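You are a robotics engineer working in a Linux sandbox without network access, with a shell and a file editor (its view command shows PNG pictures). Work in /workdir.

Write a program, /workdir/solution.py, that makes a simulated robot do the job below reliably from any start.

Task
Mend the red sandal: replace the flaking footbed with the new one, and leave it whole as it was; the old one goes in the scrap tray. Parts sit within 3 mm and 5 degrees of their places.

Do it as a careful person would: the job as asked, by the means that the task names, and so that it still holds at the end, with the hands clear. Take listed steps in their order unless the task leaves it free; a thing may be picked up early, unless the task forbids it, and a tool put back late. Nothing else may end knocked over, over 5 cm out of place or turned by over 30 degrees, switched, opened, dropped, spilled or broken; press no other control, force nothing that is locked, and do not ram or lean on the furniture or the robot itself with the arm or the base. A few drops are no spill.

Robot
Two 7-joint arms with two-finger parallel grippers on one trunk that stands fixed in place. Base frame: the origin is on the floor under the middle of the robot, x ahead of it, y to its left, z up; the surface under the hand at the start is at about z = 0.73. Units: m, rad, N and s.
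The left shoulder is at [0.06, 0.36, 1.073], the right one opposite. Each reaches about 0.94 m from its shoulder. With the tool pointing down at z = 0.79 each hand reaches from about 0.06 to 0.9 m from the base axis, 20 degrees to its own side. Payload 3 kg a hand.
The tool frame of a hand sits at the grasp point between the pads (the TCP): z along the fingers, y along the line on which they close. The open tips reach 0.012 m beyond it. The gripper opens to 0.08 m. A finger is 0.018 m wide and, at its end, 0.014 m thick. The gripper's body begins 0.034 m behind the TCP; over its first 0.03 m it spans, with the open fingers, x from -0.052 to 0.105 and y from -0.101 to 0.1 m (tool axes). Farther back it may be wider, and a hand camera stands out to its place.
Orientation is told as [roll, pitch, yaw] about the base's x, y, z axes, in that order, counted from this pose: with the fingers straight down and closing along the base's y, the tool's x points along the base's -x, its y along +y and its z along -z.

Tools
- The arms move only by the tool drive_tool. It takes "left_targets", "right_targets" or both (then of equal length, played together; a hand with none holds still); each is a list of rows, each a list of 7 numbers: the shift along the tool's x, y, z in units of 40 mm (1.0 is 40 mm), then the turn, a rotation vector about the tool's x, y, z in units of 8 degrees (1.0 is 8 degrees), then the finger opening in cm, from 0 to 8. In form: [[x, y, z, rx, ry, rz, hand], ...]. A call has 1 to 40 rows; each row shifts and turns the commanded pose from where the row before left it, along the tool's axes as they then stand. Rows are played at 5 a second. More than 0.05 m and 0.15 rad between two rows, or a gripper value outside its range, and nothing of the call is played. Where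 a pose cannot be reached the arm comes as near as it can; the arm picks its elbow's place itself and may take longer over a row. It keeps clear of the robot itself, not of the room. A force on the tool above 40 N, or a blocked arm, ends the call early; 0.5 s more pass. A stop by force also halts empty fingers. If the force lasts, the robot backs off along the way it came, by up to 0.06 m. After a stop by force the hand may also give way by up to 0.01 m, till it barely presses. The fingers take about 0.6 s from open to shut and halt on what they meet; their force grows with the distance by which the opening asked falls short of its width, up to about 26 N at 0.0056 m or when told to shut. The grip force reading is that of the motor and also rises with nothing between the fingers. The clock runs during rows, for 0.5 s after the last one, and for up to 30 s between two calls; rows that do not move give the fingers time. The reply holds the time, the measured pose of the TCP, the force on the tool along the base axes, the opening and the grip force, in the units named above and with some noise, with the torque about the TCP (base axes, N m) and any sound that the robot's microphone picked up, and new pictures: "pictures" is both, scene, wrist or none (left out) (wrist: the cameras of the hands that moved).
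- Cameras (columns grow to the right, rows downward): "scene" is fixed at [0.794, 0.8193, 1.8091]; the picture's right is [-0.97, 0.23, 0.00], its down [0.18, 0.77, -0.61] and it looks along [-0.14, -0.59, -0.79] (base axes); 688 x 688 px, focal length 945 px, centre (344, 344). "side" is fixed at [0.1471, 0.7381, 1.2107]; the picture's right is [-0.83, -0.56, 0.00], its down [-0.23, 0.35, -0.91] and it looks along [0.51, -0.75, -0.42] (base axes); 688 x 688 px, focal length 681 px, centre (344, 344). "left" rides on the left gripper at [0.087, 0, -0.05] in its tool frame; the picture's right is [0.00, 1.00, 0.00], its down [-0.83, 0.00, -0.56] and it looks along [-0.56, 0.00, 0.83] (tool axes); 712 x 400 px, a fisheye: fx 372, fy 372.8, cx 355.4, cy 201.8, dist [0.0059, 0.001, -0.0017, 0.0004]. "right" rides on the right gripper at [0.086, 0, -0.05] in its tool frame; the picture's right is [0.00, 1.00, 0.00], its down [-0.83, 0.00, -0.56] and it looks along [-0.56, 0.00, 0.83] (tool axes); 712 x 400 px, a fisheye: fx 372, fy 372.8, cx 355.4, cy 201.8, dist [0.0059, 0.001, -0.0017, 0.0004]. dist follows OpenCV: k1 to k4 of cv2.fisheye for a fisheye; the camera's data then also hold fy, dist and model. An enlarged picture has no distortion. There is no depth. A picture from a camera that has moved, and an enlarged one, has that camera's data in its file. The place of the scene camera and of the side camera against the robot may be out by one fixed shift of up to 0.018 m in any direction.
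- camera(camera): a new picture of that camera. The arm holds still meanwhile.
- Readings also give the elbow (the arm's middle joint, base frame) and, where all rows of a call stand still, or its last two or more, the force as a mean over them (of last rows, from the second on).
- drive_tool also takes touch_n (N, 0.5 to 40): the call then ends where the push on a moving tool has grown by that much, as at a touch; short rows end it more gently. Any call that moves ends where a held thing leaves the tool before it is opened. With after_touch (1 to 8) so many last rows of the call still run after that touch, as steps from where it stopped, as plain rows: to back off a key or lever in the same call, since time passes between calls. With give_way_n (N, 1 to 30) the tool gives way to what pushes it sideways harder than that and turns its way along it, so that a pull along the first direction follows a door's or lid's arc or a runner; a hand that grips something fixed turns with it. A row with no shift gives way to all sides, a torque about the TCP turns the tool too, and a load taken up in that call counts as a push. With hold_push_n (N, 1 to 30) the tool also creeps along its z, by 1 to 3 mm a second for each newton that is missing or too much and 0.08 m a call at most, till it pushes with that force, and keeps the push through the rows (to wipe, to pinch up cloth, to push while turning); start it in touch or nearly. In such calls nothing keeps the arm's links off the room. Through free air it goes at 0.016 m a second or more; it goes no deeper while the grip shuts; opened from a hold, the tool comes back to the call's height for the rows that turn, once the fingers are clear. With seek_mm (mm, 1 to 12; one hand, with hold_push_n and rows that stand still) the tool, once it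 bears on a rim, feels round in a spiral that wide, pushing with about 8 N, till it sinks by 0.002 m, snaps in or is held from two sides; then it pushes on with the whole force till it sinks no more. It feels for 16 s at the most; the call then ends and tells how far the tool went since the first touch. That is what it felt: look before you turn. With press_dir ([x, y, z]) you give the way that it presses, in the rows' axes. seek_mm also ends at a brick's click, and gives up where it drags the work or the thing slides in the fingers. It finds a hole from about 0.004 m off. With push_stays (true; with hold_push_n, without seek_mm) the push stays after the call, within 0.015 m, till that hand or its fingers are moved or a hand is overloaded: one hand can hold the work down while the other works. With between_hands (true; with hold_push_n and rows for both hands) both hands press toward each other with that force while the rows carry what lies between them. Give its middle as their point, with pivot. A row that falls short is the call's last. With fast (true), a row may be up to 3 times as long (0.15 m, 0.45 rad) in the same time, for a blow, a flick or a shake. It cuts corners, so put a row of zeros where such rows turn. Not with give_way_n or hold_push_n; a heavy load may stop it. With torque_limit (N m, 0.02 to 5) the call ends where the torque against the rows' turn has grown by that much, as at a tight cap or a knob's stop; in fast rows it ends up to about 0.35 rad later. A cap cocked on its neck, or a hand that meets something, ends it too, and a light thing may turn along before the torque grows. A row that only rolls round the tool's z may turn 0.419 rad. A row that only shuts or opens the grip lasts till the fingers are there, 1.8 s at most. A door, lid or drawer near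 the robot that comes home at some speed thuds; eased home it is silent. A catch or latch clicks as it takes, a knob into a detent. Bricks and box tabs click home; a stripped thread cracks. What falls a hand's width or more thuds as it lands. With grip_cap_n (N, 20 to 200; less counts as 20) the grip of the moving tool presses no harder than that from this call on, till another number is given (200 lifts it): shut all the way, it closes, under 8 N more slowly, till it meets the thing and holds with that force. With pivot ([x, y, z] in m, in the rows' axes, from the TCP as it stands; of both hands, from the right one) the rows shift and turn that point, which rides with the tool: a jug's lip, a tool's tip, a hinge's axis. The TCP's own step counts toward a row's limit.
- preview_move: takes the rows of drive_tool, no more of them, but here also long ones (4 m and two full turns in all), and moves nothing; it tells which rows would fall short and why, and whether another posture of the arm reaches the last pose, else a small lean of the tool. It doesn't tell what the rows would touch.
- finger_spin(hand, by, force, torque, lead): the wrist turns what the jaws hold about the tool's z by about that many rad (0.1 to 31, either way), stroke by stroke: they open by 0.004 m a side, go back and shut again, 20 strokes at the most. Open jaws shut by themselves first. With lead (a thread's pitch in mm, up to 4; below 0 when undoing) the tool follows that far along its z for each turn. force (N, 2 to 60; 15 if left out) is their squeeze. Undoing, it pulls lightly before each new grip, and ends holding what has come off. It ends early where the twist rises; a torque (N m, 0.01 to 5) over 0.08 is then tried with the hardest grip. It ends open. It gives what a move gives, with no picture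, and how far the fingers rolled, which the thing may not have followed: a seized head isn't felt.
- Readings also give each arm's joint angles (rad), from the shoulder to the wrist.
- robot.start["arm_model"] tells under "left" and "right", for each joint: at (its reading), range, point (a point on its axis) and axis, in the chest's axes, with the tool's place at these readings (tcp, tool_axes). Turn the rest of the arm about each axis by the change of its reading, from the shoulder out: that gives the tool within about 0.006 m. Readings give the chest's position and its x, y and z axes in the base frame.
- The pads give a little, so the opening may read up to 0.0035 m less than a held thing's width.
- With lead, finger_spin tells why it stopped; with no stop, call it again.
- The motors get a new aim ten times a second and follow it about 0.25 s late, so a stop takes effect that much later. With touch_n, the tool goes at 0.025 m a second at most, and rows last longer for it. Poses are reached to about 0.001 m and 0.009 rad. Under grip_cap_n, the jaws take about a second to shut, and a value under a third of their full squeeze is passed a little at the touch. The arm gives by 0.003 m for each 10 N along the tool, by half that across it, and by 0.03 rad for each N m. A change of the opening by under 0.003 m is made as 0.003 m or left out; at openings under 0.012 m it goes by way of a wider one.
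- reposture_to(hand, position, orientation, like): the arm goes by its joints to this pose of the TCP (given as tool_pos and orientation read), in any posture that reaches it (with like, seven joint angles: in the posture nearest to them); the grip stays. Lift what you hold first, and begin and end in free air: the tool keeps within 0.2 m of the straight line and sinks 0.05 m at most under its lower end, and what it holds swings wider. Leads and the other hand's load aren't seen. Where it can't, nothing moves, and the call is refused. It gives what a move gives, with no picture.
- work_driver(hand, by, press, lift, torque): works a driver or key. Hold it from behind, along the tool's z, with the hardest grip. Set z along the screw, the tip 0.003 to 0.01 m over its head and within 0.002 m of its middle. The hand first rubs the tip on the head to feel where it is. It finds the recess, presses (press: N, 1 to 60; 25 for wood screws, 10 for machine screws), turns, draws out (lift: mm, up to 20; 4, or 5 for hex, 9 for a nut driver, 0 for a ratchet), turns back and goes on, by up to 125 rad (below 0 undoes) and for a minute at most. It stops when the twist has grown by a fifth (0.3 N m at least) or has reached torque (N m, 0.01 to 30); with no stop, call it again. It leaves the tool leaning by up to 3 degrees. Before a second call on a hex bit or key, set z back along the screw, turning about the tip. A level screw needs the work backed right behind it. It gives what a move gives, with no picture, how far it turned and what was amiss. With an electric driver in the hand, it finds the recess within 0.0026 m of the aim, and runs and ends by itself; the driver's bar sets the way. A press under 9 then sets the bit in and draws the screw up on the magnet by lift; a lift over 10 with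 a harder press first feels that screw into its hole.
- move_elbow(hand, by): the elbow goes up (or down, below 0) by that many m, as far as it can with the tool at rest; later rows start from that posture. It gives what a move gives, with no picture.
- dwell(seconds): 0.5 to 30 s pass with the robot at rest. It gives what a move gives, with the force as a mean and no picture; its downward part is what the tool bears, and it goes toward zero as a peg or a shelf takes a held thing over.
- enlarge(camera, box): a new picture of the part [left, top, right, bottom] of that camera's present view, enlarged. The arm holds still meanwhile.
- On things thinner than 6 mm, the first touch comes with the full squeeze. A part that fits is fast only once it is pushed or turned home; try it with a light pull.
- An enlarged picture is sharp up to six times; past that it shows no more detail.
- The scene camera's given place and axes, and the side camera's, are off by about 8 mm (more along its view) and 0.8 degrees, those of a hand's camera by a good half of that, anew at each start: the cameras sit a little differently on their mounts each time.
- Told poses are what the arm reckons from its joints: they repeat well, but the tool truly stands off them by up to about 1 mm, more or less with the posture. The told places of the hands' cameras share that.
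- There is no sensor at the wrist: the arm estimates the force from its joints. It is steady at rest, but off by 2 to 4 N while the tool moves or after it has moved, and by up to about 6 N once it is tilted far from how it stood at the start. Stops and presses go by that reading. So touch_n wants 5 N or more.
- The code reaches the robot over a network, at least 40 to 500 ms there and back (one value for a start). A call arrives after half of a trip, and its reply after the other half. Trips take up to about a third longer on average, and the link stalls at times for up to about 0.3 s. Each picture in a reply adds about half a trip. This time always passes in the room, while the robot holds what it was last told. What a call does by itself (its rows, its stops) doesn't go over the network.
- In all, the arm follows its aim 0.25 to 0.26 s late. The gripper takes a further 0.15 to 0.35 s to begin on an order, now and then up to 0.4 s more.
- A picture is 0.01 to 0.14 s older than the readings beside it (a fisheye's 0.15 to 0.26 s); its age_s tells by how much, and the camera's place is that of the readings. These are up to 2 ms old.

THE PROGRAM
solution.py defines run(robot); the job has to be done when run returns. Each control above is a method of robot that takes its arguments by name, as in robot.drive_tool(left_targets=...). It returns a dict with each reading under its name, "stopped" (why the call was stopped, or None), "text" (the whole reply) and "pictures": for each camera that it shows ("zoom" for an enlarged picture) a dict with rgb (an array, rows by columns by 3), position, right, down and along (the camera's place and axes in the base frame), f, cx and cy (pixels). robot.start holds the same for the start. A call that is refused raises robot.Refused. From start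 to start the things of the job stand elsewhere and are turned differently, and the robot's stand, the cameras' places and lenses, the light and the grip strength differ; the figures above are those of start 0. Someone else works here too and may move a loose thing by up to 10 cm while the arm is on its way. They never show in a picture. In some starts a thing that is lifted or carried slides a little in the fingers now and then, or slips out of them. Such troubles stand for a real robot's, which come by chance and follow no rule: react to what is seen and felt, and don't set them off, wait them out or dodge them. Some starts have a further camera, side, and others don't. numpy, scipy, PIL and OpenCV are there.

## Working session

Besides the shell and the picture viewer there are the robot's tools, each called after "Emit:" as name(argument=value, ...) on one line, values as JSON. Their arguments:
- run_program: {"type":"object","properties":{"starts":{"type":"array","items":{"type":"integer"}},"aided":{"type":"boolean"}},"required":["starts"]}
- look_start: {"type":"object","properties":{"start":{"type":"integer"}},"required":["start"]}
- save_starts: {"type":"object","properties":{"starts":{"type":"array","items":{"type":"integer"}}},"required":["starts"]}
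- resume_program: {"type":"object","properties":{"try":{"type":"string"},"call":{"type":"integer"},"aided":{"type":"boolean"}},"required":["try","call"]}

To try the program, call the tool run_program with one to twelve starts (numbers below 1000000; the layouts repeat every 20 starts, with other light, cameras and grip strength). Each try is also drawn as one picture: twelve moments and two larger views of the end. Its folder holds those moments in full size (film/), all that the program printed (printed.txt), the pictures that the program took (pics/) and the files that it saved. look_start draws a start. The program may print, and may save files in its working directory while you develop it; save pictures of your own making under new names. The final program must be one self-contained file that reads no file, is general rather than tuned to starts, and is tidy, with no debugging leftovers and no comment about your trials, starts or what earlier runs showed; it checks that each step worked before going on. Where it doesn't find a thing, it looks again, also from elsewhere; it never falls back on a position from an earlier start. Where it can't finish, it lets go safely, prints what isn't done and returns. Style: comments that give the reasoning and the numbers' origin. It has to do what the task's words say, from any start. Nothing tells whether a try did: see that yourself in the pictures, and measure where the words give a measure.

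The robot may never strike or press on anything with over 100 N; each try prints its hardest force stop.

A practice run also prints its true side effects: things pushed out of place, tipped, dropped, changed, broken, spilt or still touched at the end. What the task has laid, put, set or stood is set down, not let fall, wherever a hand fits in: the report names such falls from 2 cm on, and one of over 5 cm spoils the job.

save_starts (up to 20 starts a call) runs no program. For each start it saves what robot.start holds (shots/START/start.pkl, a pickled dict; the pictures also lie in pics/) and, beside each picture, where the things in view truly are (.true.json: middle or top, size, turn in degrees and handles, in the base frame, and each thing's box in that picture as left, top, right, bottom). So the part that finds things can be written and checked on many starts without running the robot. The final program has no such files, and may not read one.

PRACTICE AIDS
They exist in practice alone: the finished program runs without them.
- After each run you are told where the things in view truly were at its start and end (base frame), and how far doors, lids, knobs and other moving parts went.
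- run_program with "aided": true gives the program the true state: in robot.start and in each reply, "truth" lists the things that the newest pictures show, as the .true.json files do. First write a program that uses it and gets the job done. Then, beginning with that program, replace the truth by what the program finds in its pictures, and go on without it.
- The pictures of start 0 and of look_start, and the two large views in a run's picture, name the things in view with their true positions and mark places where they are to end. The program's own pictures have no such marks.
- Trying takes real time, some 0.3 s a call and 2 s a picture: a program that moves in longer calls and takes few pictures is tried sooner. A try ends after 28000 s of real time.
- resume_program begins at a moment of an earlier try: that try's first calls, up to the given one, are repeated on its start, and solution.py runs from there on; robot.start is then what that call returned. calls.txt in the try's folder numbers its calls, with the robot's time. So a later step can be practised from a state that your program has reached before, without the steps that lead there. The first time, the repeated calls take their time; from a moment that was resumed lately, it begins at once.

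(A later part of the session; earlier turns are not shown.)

```bash
cd /workdir; head -c 28000 src/f_job.py
```

```text
# ---------------------------------------------------------------------------------------------
# The job
# ---------------------------------------------------------------------------------------------

# From 70 mm back along the fingers, a gripping place lies in the middle of the hand's picture.
BACK = shift(z=-70 * MM)
# A mesh at its true pose has about half of its outline on edges, a misplaced one under a third.
SEEN, SURE = 0.3, 0.38
# Spreads, shifts then turns. A thing that lies flat is sought this far around where it was:
FLAT = np.array([3 * MM, 3 * MM, 0.7 * MM, 0.15 * DEG, 0.15 * DEG, 2 * DEG])
# In the tool frame, a part sits about as it was gripped, or it has slid between the pads
# and turned about the line that joins them; in the other ways they keep it.
FIRM = np.array([1 * MM, 0.7 * MM, 0.1 * MM, 0.7 * DEG, 1 * DEG, 1 * DEG])
SLID = np.array([3 * MM, 0.7 * MM, 4 * MM, 0.7 * DEG, 4 * DEG, 1 * DEG])
# Points across the top of the tray, which keep a leaning hand's camera from dipping into it.
TRAY_LID = level(np.mgrid[-0.15:0.151:0.015, -0.09:0.091:0.015].reshape(2, -1).T, 0.035)
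NOTHING = np.zeros((0, 3))
# Leaning further than this, a part lies on its side or is upside down.
TOPPLED = 50 * DEG
ATTEMPTS = 6


class Job:
    def __init__(self, robot):
        readings = dict(robot.start)
        self.hands = self.left, self.right = Hand(robot, readings, 'left'), Hand(robot, readings, 'right')
        self.scene = Scene()
        self.setbacks = Setback, robot.Refused
        self.random = np.random.default_rng(0)
        # How often the present step has failed, and where the sandal stood at first.
        self.attempt, self.home = 0, None

    def other(self, hand):
        return self.right if hand is self.left else self.left

    # ----- getting about

    def is_clear(self, pose, cloud, opening, margin=1.5 * MM):
        """Whether a hand at a pose keeps off the table and off the points of a cloud."""
        boxes = hand_boxes(opening)
        return apply(pose, corners(boxes))[:, 2].min() > self.scene.height and clearance(boxes, pose, cloud) > margin

    def travel(self, hand, goal, land=True):
        """Go up, across and, to land, down to a pose. The way is no higher than it takes to
        pass everything: what slips out of the fingers then has the least way to fall."""
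        other = self.other(hand)
        shell = np.concatenate([np.linspace(*corners(box[None]).reshape(2, 4, 3), 8) for box in hand_boxes(other.opening)])
        cloud = np.vstack([self.scene.cloud(hand.load), apply(other.pose, shell.reshape(-1, 3))])
        boxes = hand_boxes(max(hand.opening, hand.gap))
        if hand.load:
            held = apply(hand.hold, hand.load.mesh.vertices)
            boxes = np.concatenate([boxes, [[held.min(0), held.max(0)]]])
        start, margin = hand.pose, (7 if hand.load else 15) * MM
        for height in min(start[2, 3], goal[2, 3]) + 0.004 * np.arange(36) ** 1.3:
            A, B = (raised(T, max(height - T[2, 3], 0)) for T in (start, goal))
            if all(clearance(boxes, T, cloud) > margin for T in [A] + hand.path(A, B, 15 * MM)):
                return hand.move(A, B, goal if land else B)
        raise Setback(f'the {hand.name} hand finds no clear way')

    def rest(self, hand):
        """Take an idle hand up and to its own side, straight ahead of its shoulder."""
        home = shift(0.57, hand.side * 0.34, TABLE_HEIGHT + 0.28) @ pointing(hand.easy_yaw)
        if distance(hand.pose, home) > 0.02:
            self.travel(hand, home)
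            hand.swing_elbow()

    # ----- seeing

    def look(self, hand, thing=None):
        """Views from where the hand is, with a closer one of a thing that is small."""
        if hand.load:
            self.scene.put(hand.load, hand.pose @ hand.hold)
        return hand.look(thing.mesh, thing.pose) if thing else hand.look()

    def survey(self):
        """Pictures of the whole table from 0.42 m. The hands stay above 1.03 m, over the
        leaflet, and apart. The fingers hide other spots each time, and others at each attempt."""
        views = []
        for hand in self.hands:
            yaw = -hand.side * (self.attempt % 3) * 20 * DEG
            for x, y, elevation in ((0.82, 0.18, 70), (0.62, 0.32, 85), (0.40, 0.24, 85)) if not hand.load else ():
                self.travel(hand, aimed([x, hand.side * y, TABLE_HEIGHT], yaw, elevation * DEG, 0.42))
                views += hand.look()
        return views

    def look_around(self, hand, thing):
        """Views of a thing from 0.28 m and from three sides, as far as the hand gets there."""
        views = []
        self.rest(self.other(hand))
        for yaw in np.array([45, -45, -135]) + (self.attempt % 3 and self.random.uniform(-30, 30)):
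            pose = aimed(thing.centre, hand.side * yaw * DEG, 70 * DEG, 0.28)
            if self.is_clear(pose, self.scene.cloud(), hand.opening, 0.02) and hand.can_reach([pose]):
                with suppress(Setback):
                    self.travel(hand, pose)
                    hand.swing_elbow()
                    views += self.look(hand, thing)
        return views

    def detect(self, thing, views, rests, heights, reach=np.inf):
        """Search pictures for a thing in one of the resting poses, at any yaw, at about one of the
        heights over the table and within reach of where it was. Returns the best pose and its support."""
        scene, mesh = self.scene, thing.mesh
        loose = self.home is not None and thing in scene.parts
        others = scene.shapes(thing) if loose else []
        twins = [part.centre for part in scene.parts if loose and part is not thing]
        pitch = np.clip(mesh.radius / 8, 4 * MM, 15 * MM)
        stride = max(10 * DEG, pitch / mesh.radius)
        grid = np.mgrid[0.2:1.0:pitch, -0.7:0.7:pitch].reshape(2, -1).T
        if reach < np.inf:
            grid = grid[np.linalg.norm(grid - thing.centre[:2], axis=1) < reach + pitch]
        if thing in scene.caps:
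            grid = grid[cKDTree(np.array(twins)[:, :2]).query(grid)[0] > 10 * MM]
        guesses = [(0.0, thing.pose), (0.0, scene.sandal.pose @ thing.seat)] if loose else []
        for height in heights:
            places = level(grid, scene.height + height)
            if thing.round:
                # It makes much the same spot however it lies, which spares the search elsewhere.
                spots = [pose[:3, 3] for _, pose in candidates(mesh, views, np.eye(4), np.zeros(1), places, 4)]
                places = places[cKDTree(spots).query(places)[0] < 12 * MM]
            for rest in rests:
                yaws = np.arange(0, 2 * np.pi / (thing.symmetry if abs(rest[2, 2]) > 0.99 else 1), stride)
                guesses += candidates(mesh, views, rest, yaws, places, 3 if len(rests) < 5 else 1)
        spreads = [np.array([pitch / 2, pitch / 2, 3 * MM, 0.1 * DEG, 0.1 * DEG, 0.4 * stride]),
                   np.array([pitch / 2, pitch / 2, 6 * MM, 6 * DEG, 6 * DEG, 0.4 * stride])][:1 + loose]
        fits = [(thing.pose, 0.0, -np.inf)]
        for score, guess in guesses:
            pose, support = fit_tightest(mesh, guess, views, spreads, shift(*apply(guess, mesh.centre)), others)
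            # A footbed also fits the other one and the sole, a cap any of its three twins.
            if not loose or (roofed(apply(pose, mesh.skin[:100]), others).mean() < 0.5
                             and np.linalg.norm(twins - apply(pose, mesh.centre), axis=1).min() > 8 * MM):
                fits.append((pose, support, score))
        pose, support, _ = max(fits, key=lambda f: f[1] + 0.2 * f[2] / len(views))
        if thing.pose is not None and lean(pose) < 45 * DEG:
            # Of the turns that look alike, it keeps the one nearest to what it had.
            pose = min((pose @ turn(z=2 * np.pi * k / thing.symmetry) for k in range(thing.symmetry)),
                       key=lambda T: abs(wrap(heading(T) - heading(thing.pose))))
        return pose, support

    def track(self, thing, views):
        """Correct a thing's pose by new views; a seated part goes with the whole sandal. The
        tray shows hardly more than its rim, which does not tell its height."""
        scene = self.scene
        thing = scene.sandal if thing in scene.seated else thing
        pose, spread = thing.pose, FLAT * [1, 1, 1, 1, 1, not thing.round]
        if thing is scene.tray:
            pose, spread = shift(*pose[:2, 3], scene.height) @ turn(z=heading(pose)), FLAT * [1, 1, 0, 0, 0, 1]
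        pose, support = fit(thing.mesh, pose, views, spread, others=scene.shapes(thing))
        thing.lost = support < SEEN
        if thing.lost:
            raise Setback(f'{thing.name} is not where it was')
        scene.put(thing, pose)

    def get_bearings(self, sandal):
        """Find the things, learn how the cameras sit, and map the table."""
        scene = self.scene
        views = self.survey()
        for hand in self.hands:
            own = [view for view in views if view.camera is hand.camera]
            hand.camera.learn_tint(own)
            calibrate(own)
        for thing, height in ((sandal, 0), (scene.tray, 0), (scene.new, 16 * MM)):
            pose, support = self.detect(thing, views, [np.eye(4)], [height])
            if support < SEEN:
                raise Setback(f'{thing.name} is not to be seen')
            scene.put(thing, pose)
        scene.map_table(views)
        # Seen from opposite sides, an error in a camera's axes cannot pass for a shift.
        close = [view for hand in self.hands for view in self.look_around(hand, sandal)]
        if len(close) < 4:
            raise Setback('the sandal cannot be seen from enough sides')
        pose = calibrate(close, sandal.mesh, sandal.pose)
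        if any(fit(sandal.mesh, pose, [view], FLAT / 5)[1] < SEEN for view in close):
            raise Setback('the pictures do not agree on the sandal')
        scene.height = pose[2, 3]
        scene.put(sandal, shift(*pose[:3, 3]) @ turn(z=heading(pose)))
        self.track(scene.tray, views)
        self.track(scene.new, views)
        self.home, scene.stand = sandal.pose, scene.new.pose

    # ----- gripping

    def choose(self, part, targets, grips, hands=None, avoid=NOTHING):
        """The first target, with the best hand and grip, for which the hand fits and reaches
        at both ends. At the target it also keeps off the points to avoid. Best is an early grip
        with 5 mm of room, a wrist far from its stops, and the hand on whose side the work is.
        If a step keeps failing, chance varies the choice."""
        cloud = self.scene.cloud(part)
        usable = [(0.1 * rank + (not self.is_clear(part.pose @ grip, cloud, part.opening, 5 * MM))
                   + (self.attempt > 1) * self.random.random(), grip)
                  for rank, grip in enumerate(grips) if self.is_clear(part.pose @ grip, cloud, part.opening)]
        cloud, previews = np.vstack([cloud, avoid]), 0
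        for target in islice(targets, 400 if usable else 0):
            def cost(option):
                hand, rank, grip = option
                middle = (part.pose[1, 3] + target[1, 3]) / 2 - self.scene.sandal.pose[1, 3]
                twist = max(abs(hand.angles(T @ grip)[2] - hand.easy_yaw) for T in (part.pose, target))
                return rank + 2 * max(twist - 100 * DEG, 0) + 20 * max(-hand.side * middle, 0)

            fitting = [(rank, grip) for rank, grip in usable if self.is_clear(target @ grip, cloud, part.opening)]
            for hand, _, grip in sorted(((hand, *option) for hand in hands or self.hands for option in fitting), key=cost):
                self.rest(self.other(hand))
                if hand.can_reach([part.pose @ grip @ BACK, part.pose @ grip, target @ grip]):
                    return hand, grip, target
                previews += 1
            if previews > 60:
                break
        raise Cramped(f'no grip on {part.name} serves')

    def take_hold(self, hand, part, grip):
        """Look at a part from above its grip, go down on it and shut the fingers. Where the
        other hand is to come close, the elbow goes out to make room for its forearm."""
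        hand.opening = part.opening
        self.travel(hand, part.pose @ grip @ BACK)
        hand.swing_elbow(0.5 if self.scene.is_fast(part) else 0)
        self.track(part, self.look(hand, None if part in self.scene.seated else part))
        pose = part.pose @ grip
        hand.move(pose @ shift(z=-55 * MM))
        if hand.creep(pose):
            raise Setback(f'something is in the way at {part.name}')
        hand.settle(pose, 0.8 * MM)
        hand.set_fingers(0)
        if abs(hand.gap - part.width) > 4 * MM:
            raise Setback(f'the fingers missed {part.name}')
        hand.load, hand.hold = part, inv(hand.pose) @ part.pose

    def hold_down(self, holder, cap):
        """Bear on the toe strap with shut fingertips, leaning away from the hand at the cap.
        The nearer to the cap, the less the sandal levers; this leaves 12 mm between the hands."""
        x, y = (0, -6) if cap.seat[0, 3] > 0 else (-7, 8)
        tilt = (35 + 6 * (self.attempt % 2)) * DEG
        spot = (self.scene.toe.pose @ shift(x * MM, -holder.side * y * MM, 41 * MM)
                @ pointing(-holder.side * 90 * DEG, tilt) @ shift(-9 * MM, 0, -FINGERTIP))
        holder.opening = 0
        self.travel(holder, spot @ BACK)
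        holder.move(spot @ shift(z=-15 * MM))
        holder.move(raised(spot, 2 * MM), stride=4 * MM)
        if holder.press(9, 12 * MM) < 6:
            raise Setback('the sandal cannot be held down')

    def pop_off(self, hand, holder):
        """Pull a cap in steps of 0.6 mm (2 N) till it pops, or by 6 mm if it is loose already.
        The sandal levers the pull threefold onto the holder, which so feels a cap that sticks."""
        low, idle, hand.sounds = hand.pose, holder.bearing, ''
        for _ in range(10):
            if hand.drive([raised(hand.pose, 0.6 * MM)]) or 'pop' in hand.sounds:
                break
        if holder.bearing > idle + 10 and 'pop' not in hand.sounds:
            hand.creep(low)
            raise Setback(f'{hand.load.name} did not pop off')

    def pick(self, part, targets, grips=None, avoid=NOTHING):
        """Grip a part and draw it straight up, 2 mm past the posts' tips; returns the hand and
        the target that it can bring the part to. A cap holds on with about 6 N, more than the
        sandal weighs, so the other hand holds the sandal down meanwhile."""
        scene, fast, hands = self.scene, self.scene.is_fast(part), None
        if fast:
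            part.pose = scene.sandal.pose @ part.seat
            grips, hands = part.grips[:1], [self.left if part.seat[1, 3] > 0 else self.right]
        hand, grip, target = self.choose(part, targets, grips or part.grips, hands, avoid)
        self.take_hold(hand, part, grip)
        holder, low = self.other(hand), hand.pose
        if fast:
            self.hold_down(holder, part)
            self.pop_off(hand, holder)
        if hand.drive(hand.path(hand.pose, raised(low, 17 * MM), 2 * MM)):
            raise Setback(f'{part.name} did not come up')
        scene.set_seated(part, False)
        if fast:
            holder.move(raised(holder.pose, 6 * MM), stride=2 * MM)
            holder.move(holder.pose @ BACK)
            self.rest(holder)
        if abs(hand.gap - part.width) > 5 * MM:
            raise Setback(f'{part.name} slipped in the fingers')
        return hand, target

    def see_hold(self, hand, views):
        """Measure how the part sits in the fingers; returns whether it is seen there. The foam
        pad is squashed to their opening, which reads 1.4 mm less than the width they hold."""
        scene, part, tool = self.scene, hand.load, views[0].tool
        squash = np.diag([1, (hand.gap + 1.4 * MM) / (36 * MM) if part is scene.pad else 1, 1, 1])
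        for spreads in ((FIRM, SLID), (SLID, SLID * [3, 1, 2, 1, 4, 1])):
            pose, support = fit_tightest(part.mesh, tool @ squash @ hand.hold, views, spreads, tool @ squash,
                                         scene.shapes(part, scene.sandal))
            if support > SEEN:
                hand.hold = inv(tool @ squash) @ pose
                part.pose = tool @ hand.hold
                return True
        return False

    def let_go(self, hand):
        """Open, back off along the fingers and look at the part from there."""
        part = hand.load
        self.scene.put(part, hand.pose @ hand.hold)
        hand.load = None
        hand.set_fingers(part.opening)
        hand.move(hand.pose @ BACK, stride=15 * MM)
        return self.look(hand, part)

    # ----- moving parts

    def hover(self, hand, base, place):
        """Bring the held part over a place on the sandal or the tray, 7 mm higher than posts
        and rim, and measure both. The new footbed will hide the sole, so it stops short first."""
        part = hand.load

        def over():
            return raised(base.pose @ place, 41 * MM - place[2, 3]) @ inv(hand.hold)

        if part is self.scene.new:
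            self.travel(hand, shift(y=hand.side * 0.11) @ over(), land=False)
            views = self.look(hand)
            self.see_hold(hand, views)
            self.track(base, views)
        self.travel(hand, over())
        views = self.look(hand, part)
        if not self.see_hold(hand, views):
            raise Setback(f'{part.name} is not to be seen in the fingers')
        if part is not self.scene.new:
            self.track(base, views)
        # Fingertips that come 2 mm too deep at the very end only stop the hand that much early.
        if not self.is_clear(raised(base.pose @ place @ inv(hand.hold), 2 * MM), self.scene.cloud(part), part.opening, 0):
            raise Setback(f'{part.name} has slid too far in the fingers')
        hand.move(over())
        hand.settle(over(), 0.35 * MM)

    def free_places(self, part, roomy=False):
        """Poses on bare table with 35 mm of room around the part, the nearest or the roomiest
        first. A strap is too tall to pass a footbed over, so it keeps off the lane between tray
        and new footbed; and its grips allow no other yaw, so it keeps a hand's span from the leaflet."""
        scene = self.scene
        room = scene.room(part)
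        pitch = 0.045 if roomy else 0.015
        places = level(np.mgrid[0.28:0.8:pitch, -0.6:0.6:pitch].reshape(2, -1).T, scene.height)
        places = places[room(places) > 35 * MM]
        cost = np.linalg.norm(places - part.pose[:3, 3], axis=1) - 10 * roomy * room(places)
        if part in (scene.toe, scene.ankle):
            lane = np.linspace(scene.sandal.pose[:3, 3], [scene.tray.pose[:3, 3], scene.new.pose[:3, 3]], 30)
            cost += 4 * np.maximum(0.18 - cKDTree(lane.reshape(-1, 3)).query(places)[0], 0)
            cost += 4 * np.maximum(0.21 - cKDTree(scene.fixtures).query(places)[0], 0)
        upright = turn(z=heading(part.pose))
        outline = apply(upright, part.mesh.cloud[::len(part.mesh.cloud) // 100 + 1])
        for place in places[np.argsort(cost)]:
            if room(outline + place).min() > 35 * MM:
                for yaw in (0, 90, -90, 180) if part.round or roomy else (0,):
                    yield shift(*place) @ upright @ turn(z=yaw * DEG)

    def tray_places(self, part):
        """Poses along the middle of the tray, the lesser turn first. The fingertips reach 6.5 mm
        below a footbed, so it is let go 9 mm over the tray's floor, which is 4 mm thick."""
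        return sorted((self.scene.tray.pose @ shift(z=13 * MM) @ turn(z=yaw) for yaw in (0, np.pi)),
                      key=lambda T: angle(T, part.pose))

    def put_down(self, hand, target):
        """Lower the held part to 1 mm over a pose, or till it or the hand is about to touch."""
        part = hand.load

        def release():
            pose = raised(target, MM) @ inv(hand.hold)
            lowest = apply(pose, corners(hand_boxes(part.opening)))[:, 2].min()
            return raised(pose, max(self.scene.height + MM - lowest, 0))

        self.travel(hand, raised(release(), 10 * MM))
        self.see_hold(hand, self.look(hand, part))
        hand.creep(release())
        views = self.let_go(hand)
        part.pose = target
        return views

    def set_aside(self, part):
        """Take a part off the sandal and stand it on the table."""
        hand, target = self.pick(part, self.free_places(part), avoid=apply(self.scene.tray.pose, TRAY_LID))
        self.track(part, self.put_down(hand, target))

    def scrap(self, part):
        """Lay the old footbed in the tray."""
        tray = self.scene.tray
        if self.scene.is_scrapped():
            return
        hand, target = self.pick(part, self.tray_places(part))
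        place = inv(tray.pose) @ target
        self.hover(hand, tray, place)
        views = self.put_down(hand, tray.pose @ place)
        part.pose = tray.pose @ raised(place, -9 * MM)
        self.track(part, views)
        self.track(tray, views)
        if not self.scene.is_scrapped():
            raise Setback(f'{part.name} does not lie in the tray')

    def thread(self, hand, goal):
        """Lower the held part over its posts. One that stops 3 mm short has caught on a tip; then
        it feels around, by the 1.3 mm that a tip is tapered, unless the fingers have lost it."""
        hand.creep(goal)
        for offset in circle(0, 0, 1.3 * MM, 4):
            if (hand.pose - goal)[2, 3] > 3 * MM and hand.gap > hand.load.width / 2:
                aim = shift(*offset) @ goal
                hand.move(raised(aim, (hand.pose - goal)[2, 3] + 4 * MM), stride=2 * MM)
                hand.creep(aim)
        if distance(hand.pose, goal) > 4 * MM:
            raise Setback(f'{hand.load.name} does not go down on its seat')

    def put_on(self, part):
        """Lower a part onto its posts, or the pad into its hole. A cap is pressed the last
        2.5 mm, till it clicks; that takes 6 to 10 N."""
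        scene, sandal = self.scene, self.scene.sandal
        if part in scene.seated:
            return
        turns = sorted(wrap(np.arange(part.symmetry) * 2 * np.pi / part.symmetry), key=abs) if part.round else [0]
        hand, target = self.pick(part, [sandal.pose @ part.seat @ turn(z=a) for a in turns])
        place = inv(sandal.pose) @ target
        self.hover(hand, sandal, place)
        hand.sounds = ''
        self.thread(hand, raised(sandal.pose @ place @ inv(hand.hold), 2.5 * MM * (part in scene.caps)))
        if part in scene.caps:
            force = hand.press(20, 12 * MM, until='snap')
            # The arm has given by 0.3 mm for each newton, and would jump when the fingers open.
            hand.move(raised(hand.pose, max(force, 0) * 0.3 * MM))
            if 'snap' not in hand.sounds:
                raise Setback(f'{part.name} did not click')
        views = self.let_go(hand)
        scene.set_seated(part, True)
        self.track(part, views)
        spread = np.array([1 * MM, 1 * MM, 1.5 * MM, 1.5 * DEG, 1.5 * DEG, 1 * DEG * (not part.round)])
        part.pose, support = fit(part.mesh, part.pose, views, spread, others=scene.shapes(part))
        good = support > SEEN and scene.sits_right(part)
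        scene.put(sandal, sandal.pose)
        if not good:
            raise Setback(f'{part.name} does not seem to sit right')

    # ----- sliding the sandal

    def rooms(self, stations):
        """The room around the sandal at stations (x, y, yaw)."""
        sandal = self.scene.sandal
        outline = sandal.mesh.cloud[::25, :2] @ [1, 1j]
        points = outline * np.exp(1j * stations[..., 2:]) + stations[..., :1] + 1j * stations[..., 1:2]
        return self.scene.room(sandal)(np.stack([points.real, points.imag], -1)).min(-1)

    def route(self, goal):
        """Poses of the sandal on a way with one bend that keeps clear of everything."""
        pose = self.scene.sandal.pose
        start, end = station(pose), station(goal)
        end[2] = wrap(end[2], start[2])
        bends = start + self.random.random((150, 3)) * (end - start) + self.random.normal(size=(150, 3)) * [0.04, 0.04, 0.1]
        ways = np.concatenate([np.linspace(start, bends, 15), np.linspace(bends, end, 15)]).swapaxes(0, 1)
        rooms = self.rooms(ways)
        lengths = np.linalg.norm(np.diff(ways, axis=1) * [1, 1, 0.1], axis=2).sum(1)
        best = np.argmin(50 * (np.maximum(0.03 - rooms, 0) ** 2).sum(1) + 0.2 * lengths)
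        if rooms[best].min() < min(8 * MM, rooms[best, [0, -1]].min() - MM):
            raise Setback('there is no clear way for the sandal')
        return [shift(x, y, pose[2, 3]) @ turn(z=yaw) for x, y, yaw in ways[best]]

    def slide(self, sandal, goal):
        """Guide the sandal over the table without lifting it."""
        hand, grip, _ = self.choose(sandal, [goal], sandal.grips)
        self.take_hold(hand, sandal, grip)
        stages = [hand.pose] + [T @ inv(hand.hold) for T in self.route(goal)]
        hand.follow([T for A, B in zip(stages, stages[1:]) for T in hand.path(A, B, 12 * MM)])
        self.track(sandal, self.let_go(hand))

    def turn_to_work(self, sandal, shunned=None):
        """Toe away from the robot and near its middle, so that each hand has a side to itself. With
        its middle 0.24 m from a shunned part, the straps leave room for a hand there at any yaw."""
        stations = np.vstack([station(sandal.pose), level(np.mgrid[0.44:0.7:0.01, -0.12:0.125:0.01].reshape(2, -1).T, 0)])
        rooms = self.rooms(stations)
        merit = np.minimum(rooms, 0.06) - 0.2 * np.hypot(stations[:, 0] - 0.5, stations[:, 1])
        if shunned:
            merit += 0.5 * (rooms > 20 * MM) * np.linalg.norm(stations[:, :2] - shunned.centre[:2], axis=1).clip(0, 0.24)
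        merit[0] += 0.02 if abs(stations[0, 2]) < 10 * DEG else -1
        if merit.argmax():
            self.slide(sandal, shift(*stations[merit.argmax(), :2], self.scene.height))

    def put_back(self, sandal):
        """Back to where it stood, unless someone has moved something there meanwhile."""
        if self.rooms(station(self.home)) > 3 * MM:
            self.slide(sandal, self.home)

    # ----- setbacks

    def back_off(self, hand):
        """Free a hand of all but a part that it carries. A part that is down on its seat stays
        there, since a cap that has clicked unheard would take the sandal along."""
        scene, part = self.scene, hand.load
        if part:
            # Fingers that have just lost their part need another moment to shut.
            hand.set_fingers(0)
            scene.put(part, hand.pose @ hand.hold)
            if hand.gap > 1.5 * MM and part is not scene.sandal and scene.misfit(part)[0] > 5 * MM:
                scene.set_seated(part, False)
                return hand.ease_wrist()
        hand.load = None
        if hand.opening == 0 and hand.gap > 1.5 * MM:
            hand.set_fingers(min(hand.gap + 16 * MM, 80 * MM))
        if hand.pose[2, 3] < scene.height + 0.12:
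            hand.drive(hand.path(hand.pose, hand.pose @ BACK, 15 * MM))
        hand.ease_wrist()

    def unload(self, hand):
        """Put a carried part down: a footbed on its stand or in the tray, others on the table."""
        scene, part = self.scene, hand.load
        self.rest(self.other(hand))
        cloud = scene.cloud(part)
        berths = [scene.stand] if part is scene.new else self.tray_places(part) if part is scene.old else []
        for target in berths + list(islice(self.free_places(part), 60)):
            pose = raised(target, 10 * MM) @ inv(hand.hold)
            if self.is_clear(pose, cloud, part.opening) and hand.can_reach([pose]):
                return self.put_down(hand, target)
        raise Setback(f'there is nowhere to put {part.name}')

    def find(self, thing):
        """Look for a thing within 0.16 m of where it was, since it may have been moved by 0.1 m
        or have fallen; failing that, for one that leans 
```

```bash
cd /workdir; tail -c +28001 src/f_job.py
```

```text
on something, and then all over the
        table. Then look at it closely. A part may lie on the table, the stand or the sole."""
        scene, mesh, loose = self.scene, thing.mesh, thing in self.scene.parts
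        heights = (1 * MM, 22 * MM) if loose else (0,)

        def looks():
            views = []
            for hand in sorted(self.hands, key=lambda hand: -hand.side * thing.centre[1]):
                if len(views) < 2 and not hand.load:
                    views += self.look_around(hand, thing)
            return views if len(views) > 1 else views + self.survey()

        before, clicked = thing.pose, thing in scene.seated
        if loose:
            scene.set_seated(thing, False)
        views = looks()
        found = [self.detect(thing, views, thing.rests, heights, 0.16)]
        if loose and found[0][1] < SURE:
            slants = [mesh.toppled(25 * DEG, yaw) for yaw in np.arange(1 if thing.round else 6) * 60 * DEG]
            found.append(self.detect(thing, views, slants, (1 * MM, 14 * MM), 0.16))
        if found[-1][1] < SURE:
            found.append(self.detect(thing, views + self.survey(), thing.rests, heights))
        scene.put(thing, max(found, key=lambda f: f[1])[0])
        views = looks()
        pose, support = self.detect(thing, views, thing.rests, heights, 10 * MM)
        if support < SEEN:
            scene.put(thing, before)
            raise Setback(f'{thing.name} is not to be found')
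        if thing.round and abs(pose[2, 2]) > 0.9:
            # Upside down it has the same outline; only the rim of its hole or peg tells.
            flipped = pose @ shift(*mesh.centre) @ turn(y=np.pi) @ shift(*-mesh.centre)
            enlarged = [view for view in views if view.lens.get('model') != 'fisheye']
            pose = max((pose, flipped), key=lambda T: explained(mesh, T, enlarged, scene.shapes(thing)))
        scene.put(thing, scene.grounded(mesh, pose) if loose else pose)
        if not loose:
            self.track(thing, views)
        elif scene.misfit(thing)[0] < 10 * MM:
            self.track(scene.sandal, views)
            scene.set_seated(thing, scene.sits_right(thing) and (clicked or thing not in scene.caps))

    def regrip(self, part):
        """Take a part to a roomy place, and on the way turn a toppled one back about the line between
        the pads; returns whether a hand could. At the table the hand can lean 25 degrees towards its
        camera and 45 away from it, and a part on its side rights itself from there. One that is
        upside down would roll back, so the hand leans 62 degrees and lets go up to 19 mm higher."""
        pose = part.pose
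        fall = np.arctan2(-pose[2, 0], pose[2, 2]) if lean(pose) > TOPPLED else 0.0
        spins = np.arange(0, 360, 30) * DEG if part.round and abs(pose[2, 2]) > 0.9 else [0.0]
        righting = (87, (25,), 19 * MM) if abs(fall) > 150 * DEG else (70, (25, -45), 12 * MM)
        for swing, tilts, lift in [righting] * bool(fall) + [(0, (0, 20, -20, -40), 12 * MM)]:
            ways = [shift(*part.mesh.centre) @ turn(y=-fall) @ grip for grip in grips((0, 0, 0), (0, 180), tilts, (0.5,))]
            tipped = part.mesh.toppled(fall - np.clip(fall, -swing * DEG, swing * DEG))
            for spin in spins:
                part.pose = pose @ turn(z=spin)
                with suppress(Cramped):
                    targets = (raised(place, lift) @ tipped for place in islice(self.free_places(part, True), 60))
                    hand, target = self.pick(part, targets, ways if fall or part.round else None)
                    self.put_down(hand, raised(target, -lift))
                    self.find(part)
                    return True
        part.pose = pose
        return False

    def make_way(self, part):
        """Get a part out into the open, sliding the sandal off first if no hand fits beside it.
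        Then the sandal goes to the best place there now is. A bare sole offers no grip and stays."""
        sandal = self.scene.sandal
        if part is not sandal and part not in self.scene.seated and not self.regrip(part):
            self.turn_to_work(sandal, part)
            self.regrip(part)
        with suppress(Cramped):
            self.turn_to_work(sandal)

    def recover(self, thing, cramped):
        """Get both hands free, learn again where the sandal and a thing are, and see to it that
        the thing stands upright where a hand can get at it."""
        scene = self.scene
        for hand in self.hands:
            self.back_off(hand)
        if self.home is None:
            return
        scene.sandal.lost |= thing is scene.sandal or thing in scene.seated
        for base in (scene.sandal, scene.tray):
            if base.lost:
                self.find(base)
        for hand in self.hands:
            if hand.load:
                self.unload(hand)
        if thing is not scene.sandal:
            self.find(thing)
        # Upside down, a part takes two turns; it may have to be brought into the open first.
        for count in range(6):
            if lean(thing.pose) > TOPPLED or (cramped and count == 0):
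                self.make_way(thing)
        if lean(thing.pose) > TOPPLED:
            raise Setback(f'{thing.name} cannot be stood up')

    # ----- the whole

    def insist(self, action, thing):
        """Do a step, and after a setback recover and repeat it. Returns whether it got done."""
        cramped = False
        for attempt in range(ATTEMPTS):
            self.attempt = attempt
            try:
                if attempt:
                    self.recover(thing, cramped)
                action(thing)
                return True
            except self.setbacks as setback:
                cramped = isinstance(setback, Cramped)
                print(f'Setback: {setback}.')
        return False

    def clear_hands(self):
        """Put down what is held and take both hands away, as far as that can be done."""
        for move in (self.back_off, lambda hand: hand.load and self.unload(hand), self.rest):
            for hand in self.hands:
                with suppress(*self.setbacks):
                    move(hand)

    def mend(self):
        """The caps hold the straps, and the pad's peg goes through the footbed into the sole."""
        scene = self.scene
        steps = ([('find', self.get_bearings, scene.sandal), ('turn', self.turn_to_work, scene.sandal)]
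                 + [('take off', self.set_aside, part) for part in scene.caps + [scene.ankle, scene.toe, scene.pad]]
                 + [('throw out', self.scrap, scene.old)]
                 + [('put on', self.put_on, part) for part in [scene.new, scene.pad, scene.toe, scene.ankle] + scene.caps[::-1]]
                 + [('put back', self.put_back, scene.sandal)])
        while steps and self.insist(*steps[0][1:]):
            steps.pop(0)
        self.clear_hands()
        print('Not done: ' + ', '.join(f'{verb} {thing.name}' for verb, _, thing in steps) if steps else 'Done.')


def run(robot):
    Job(robot).mend()
```

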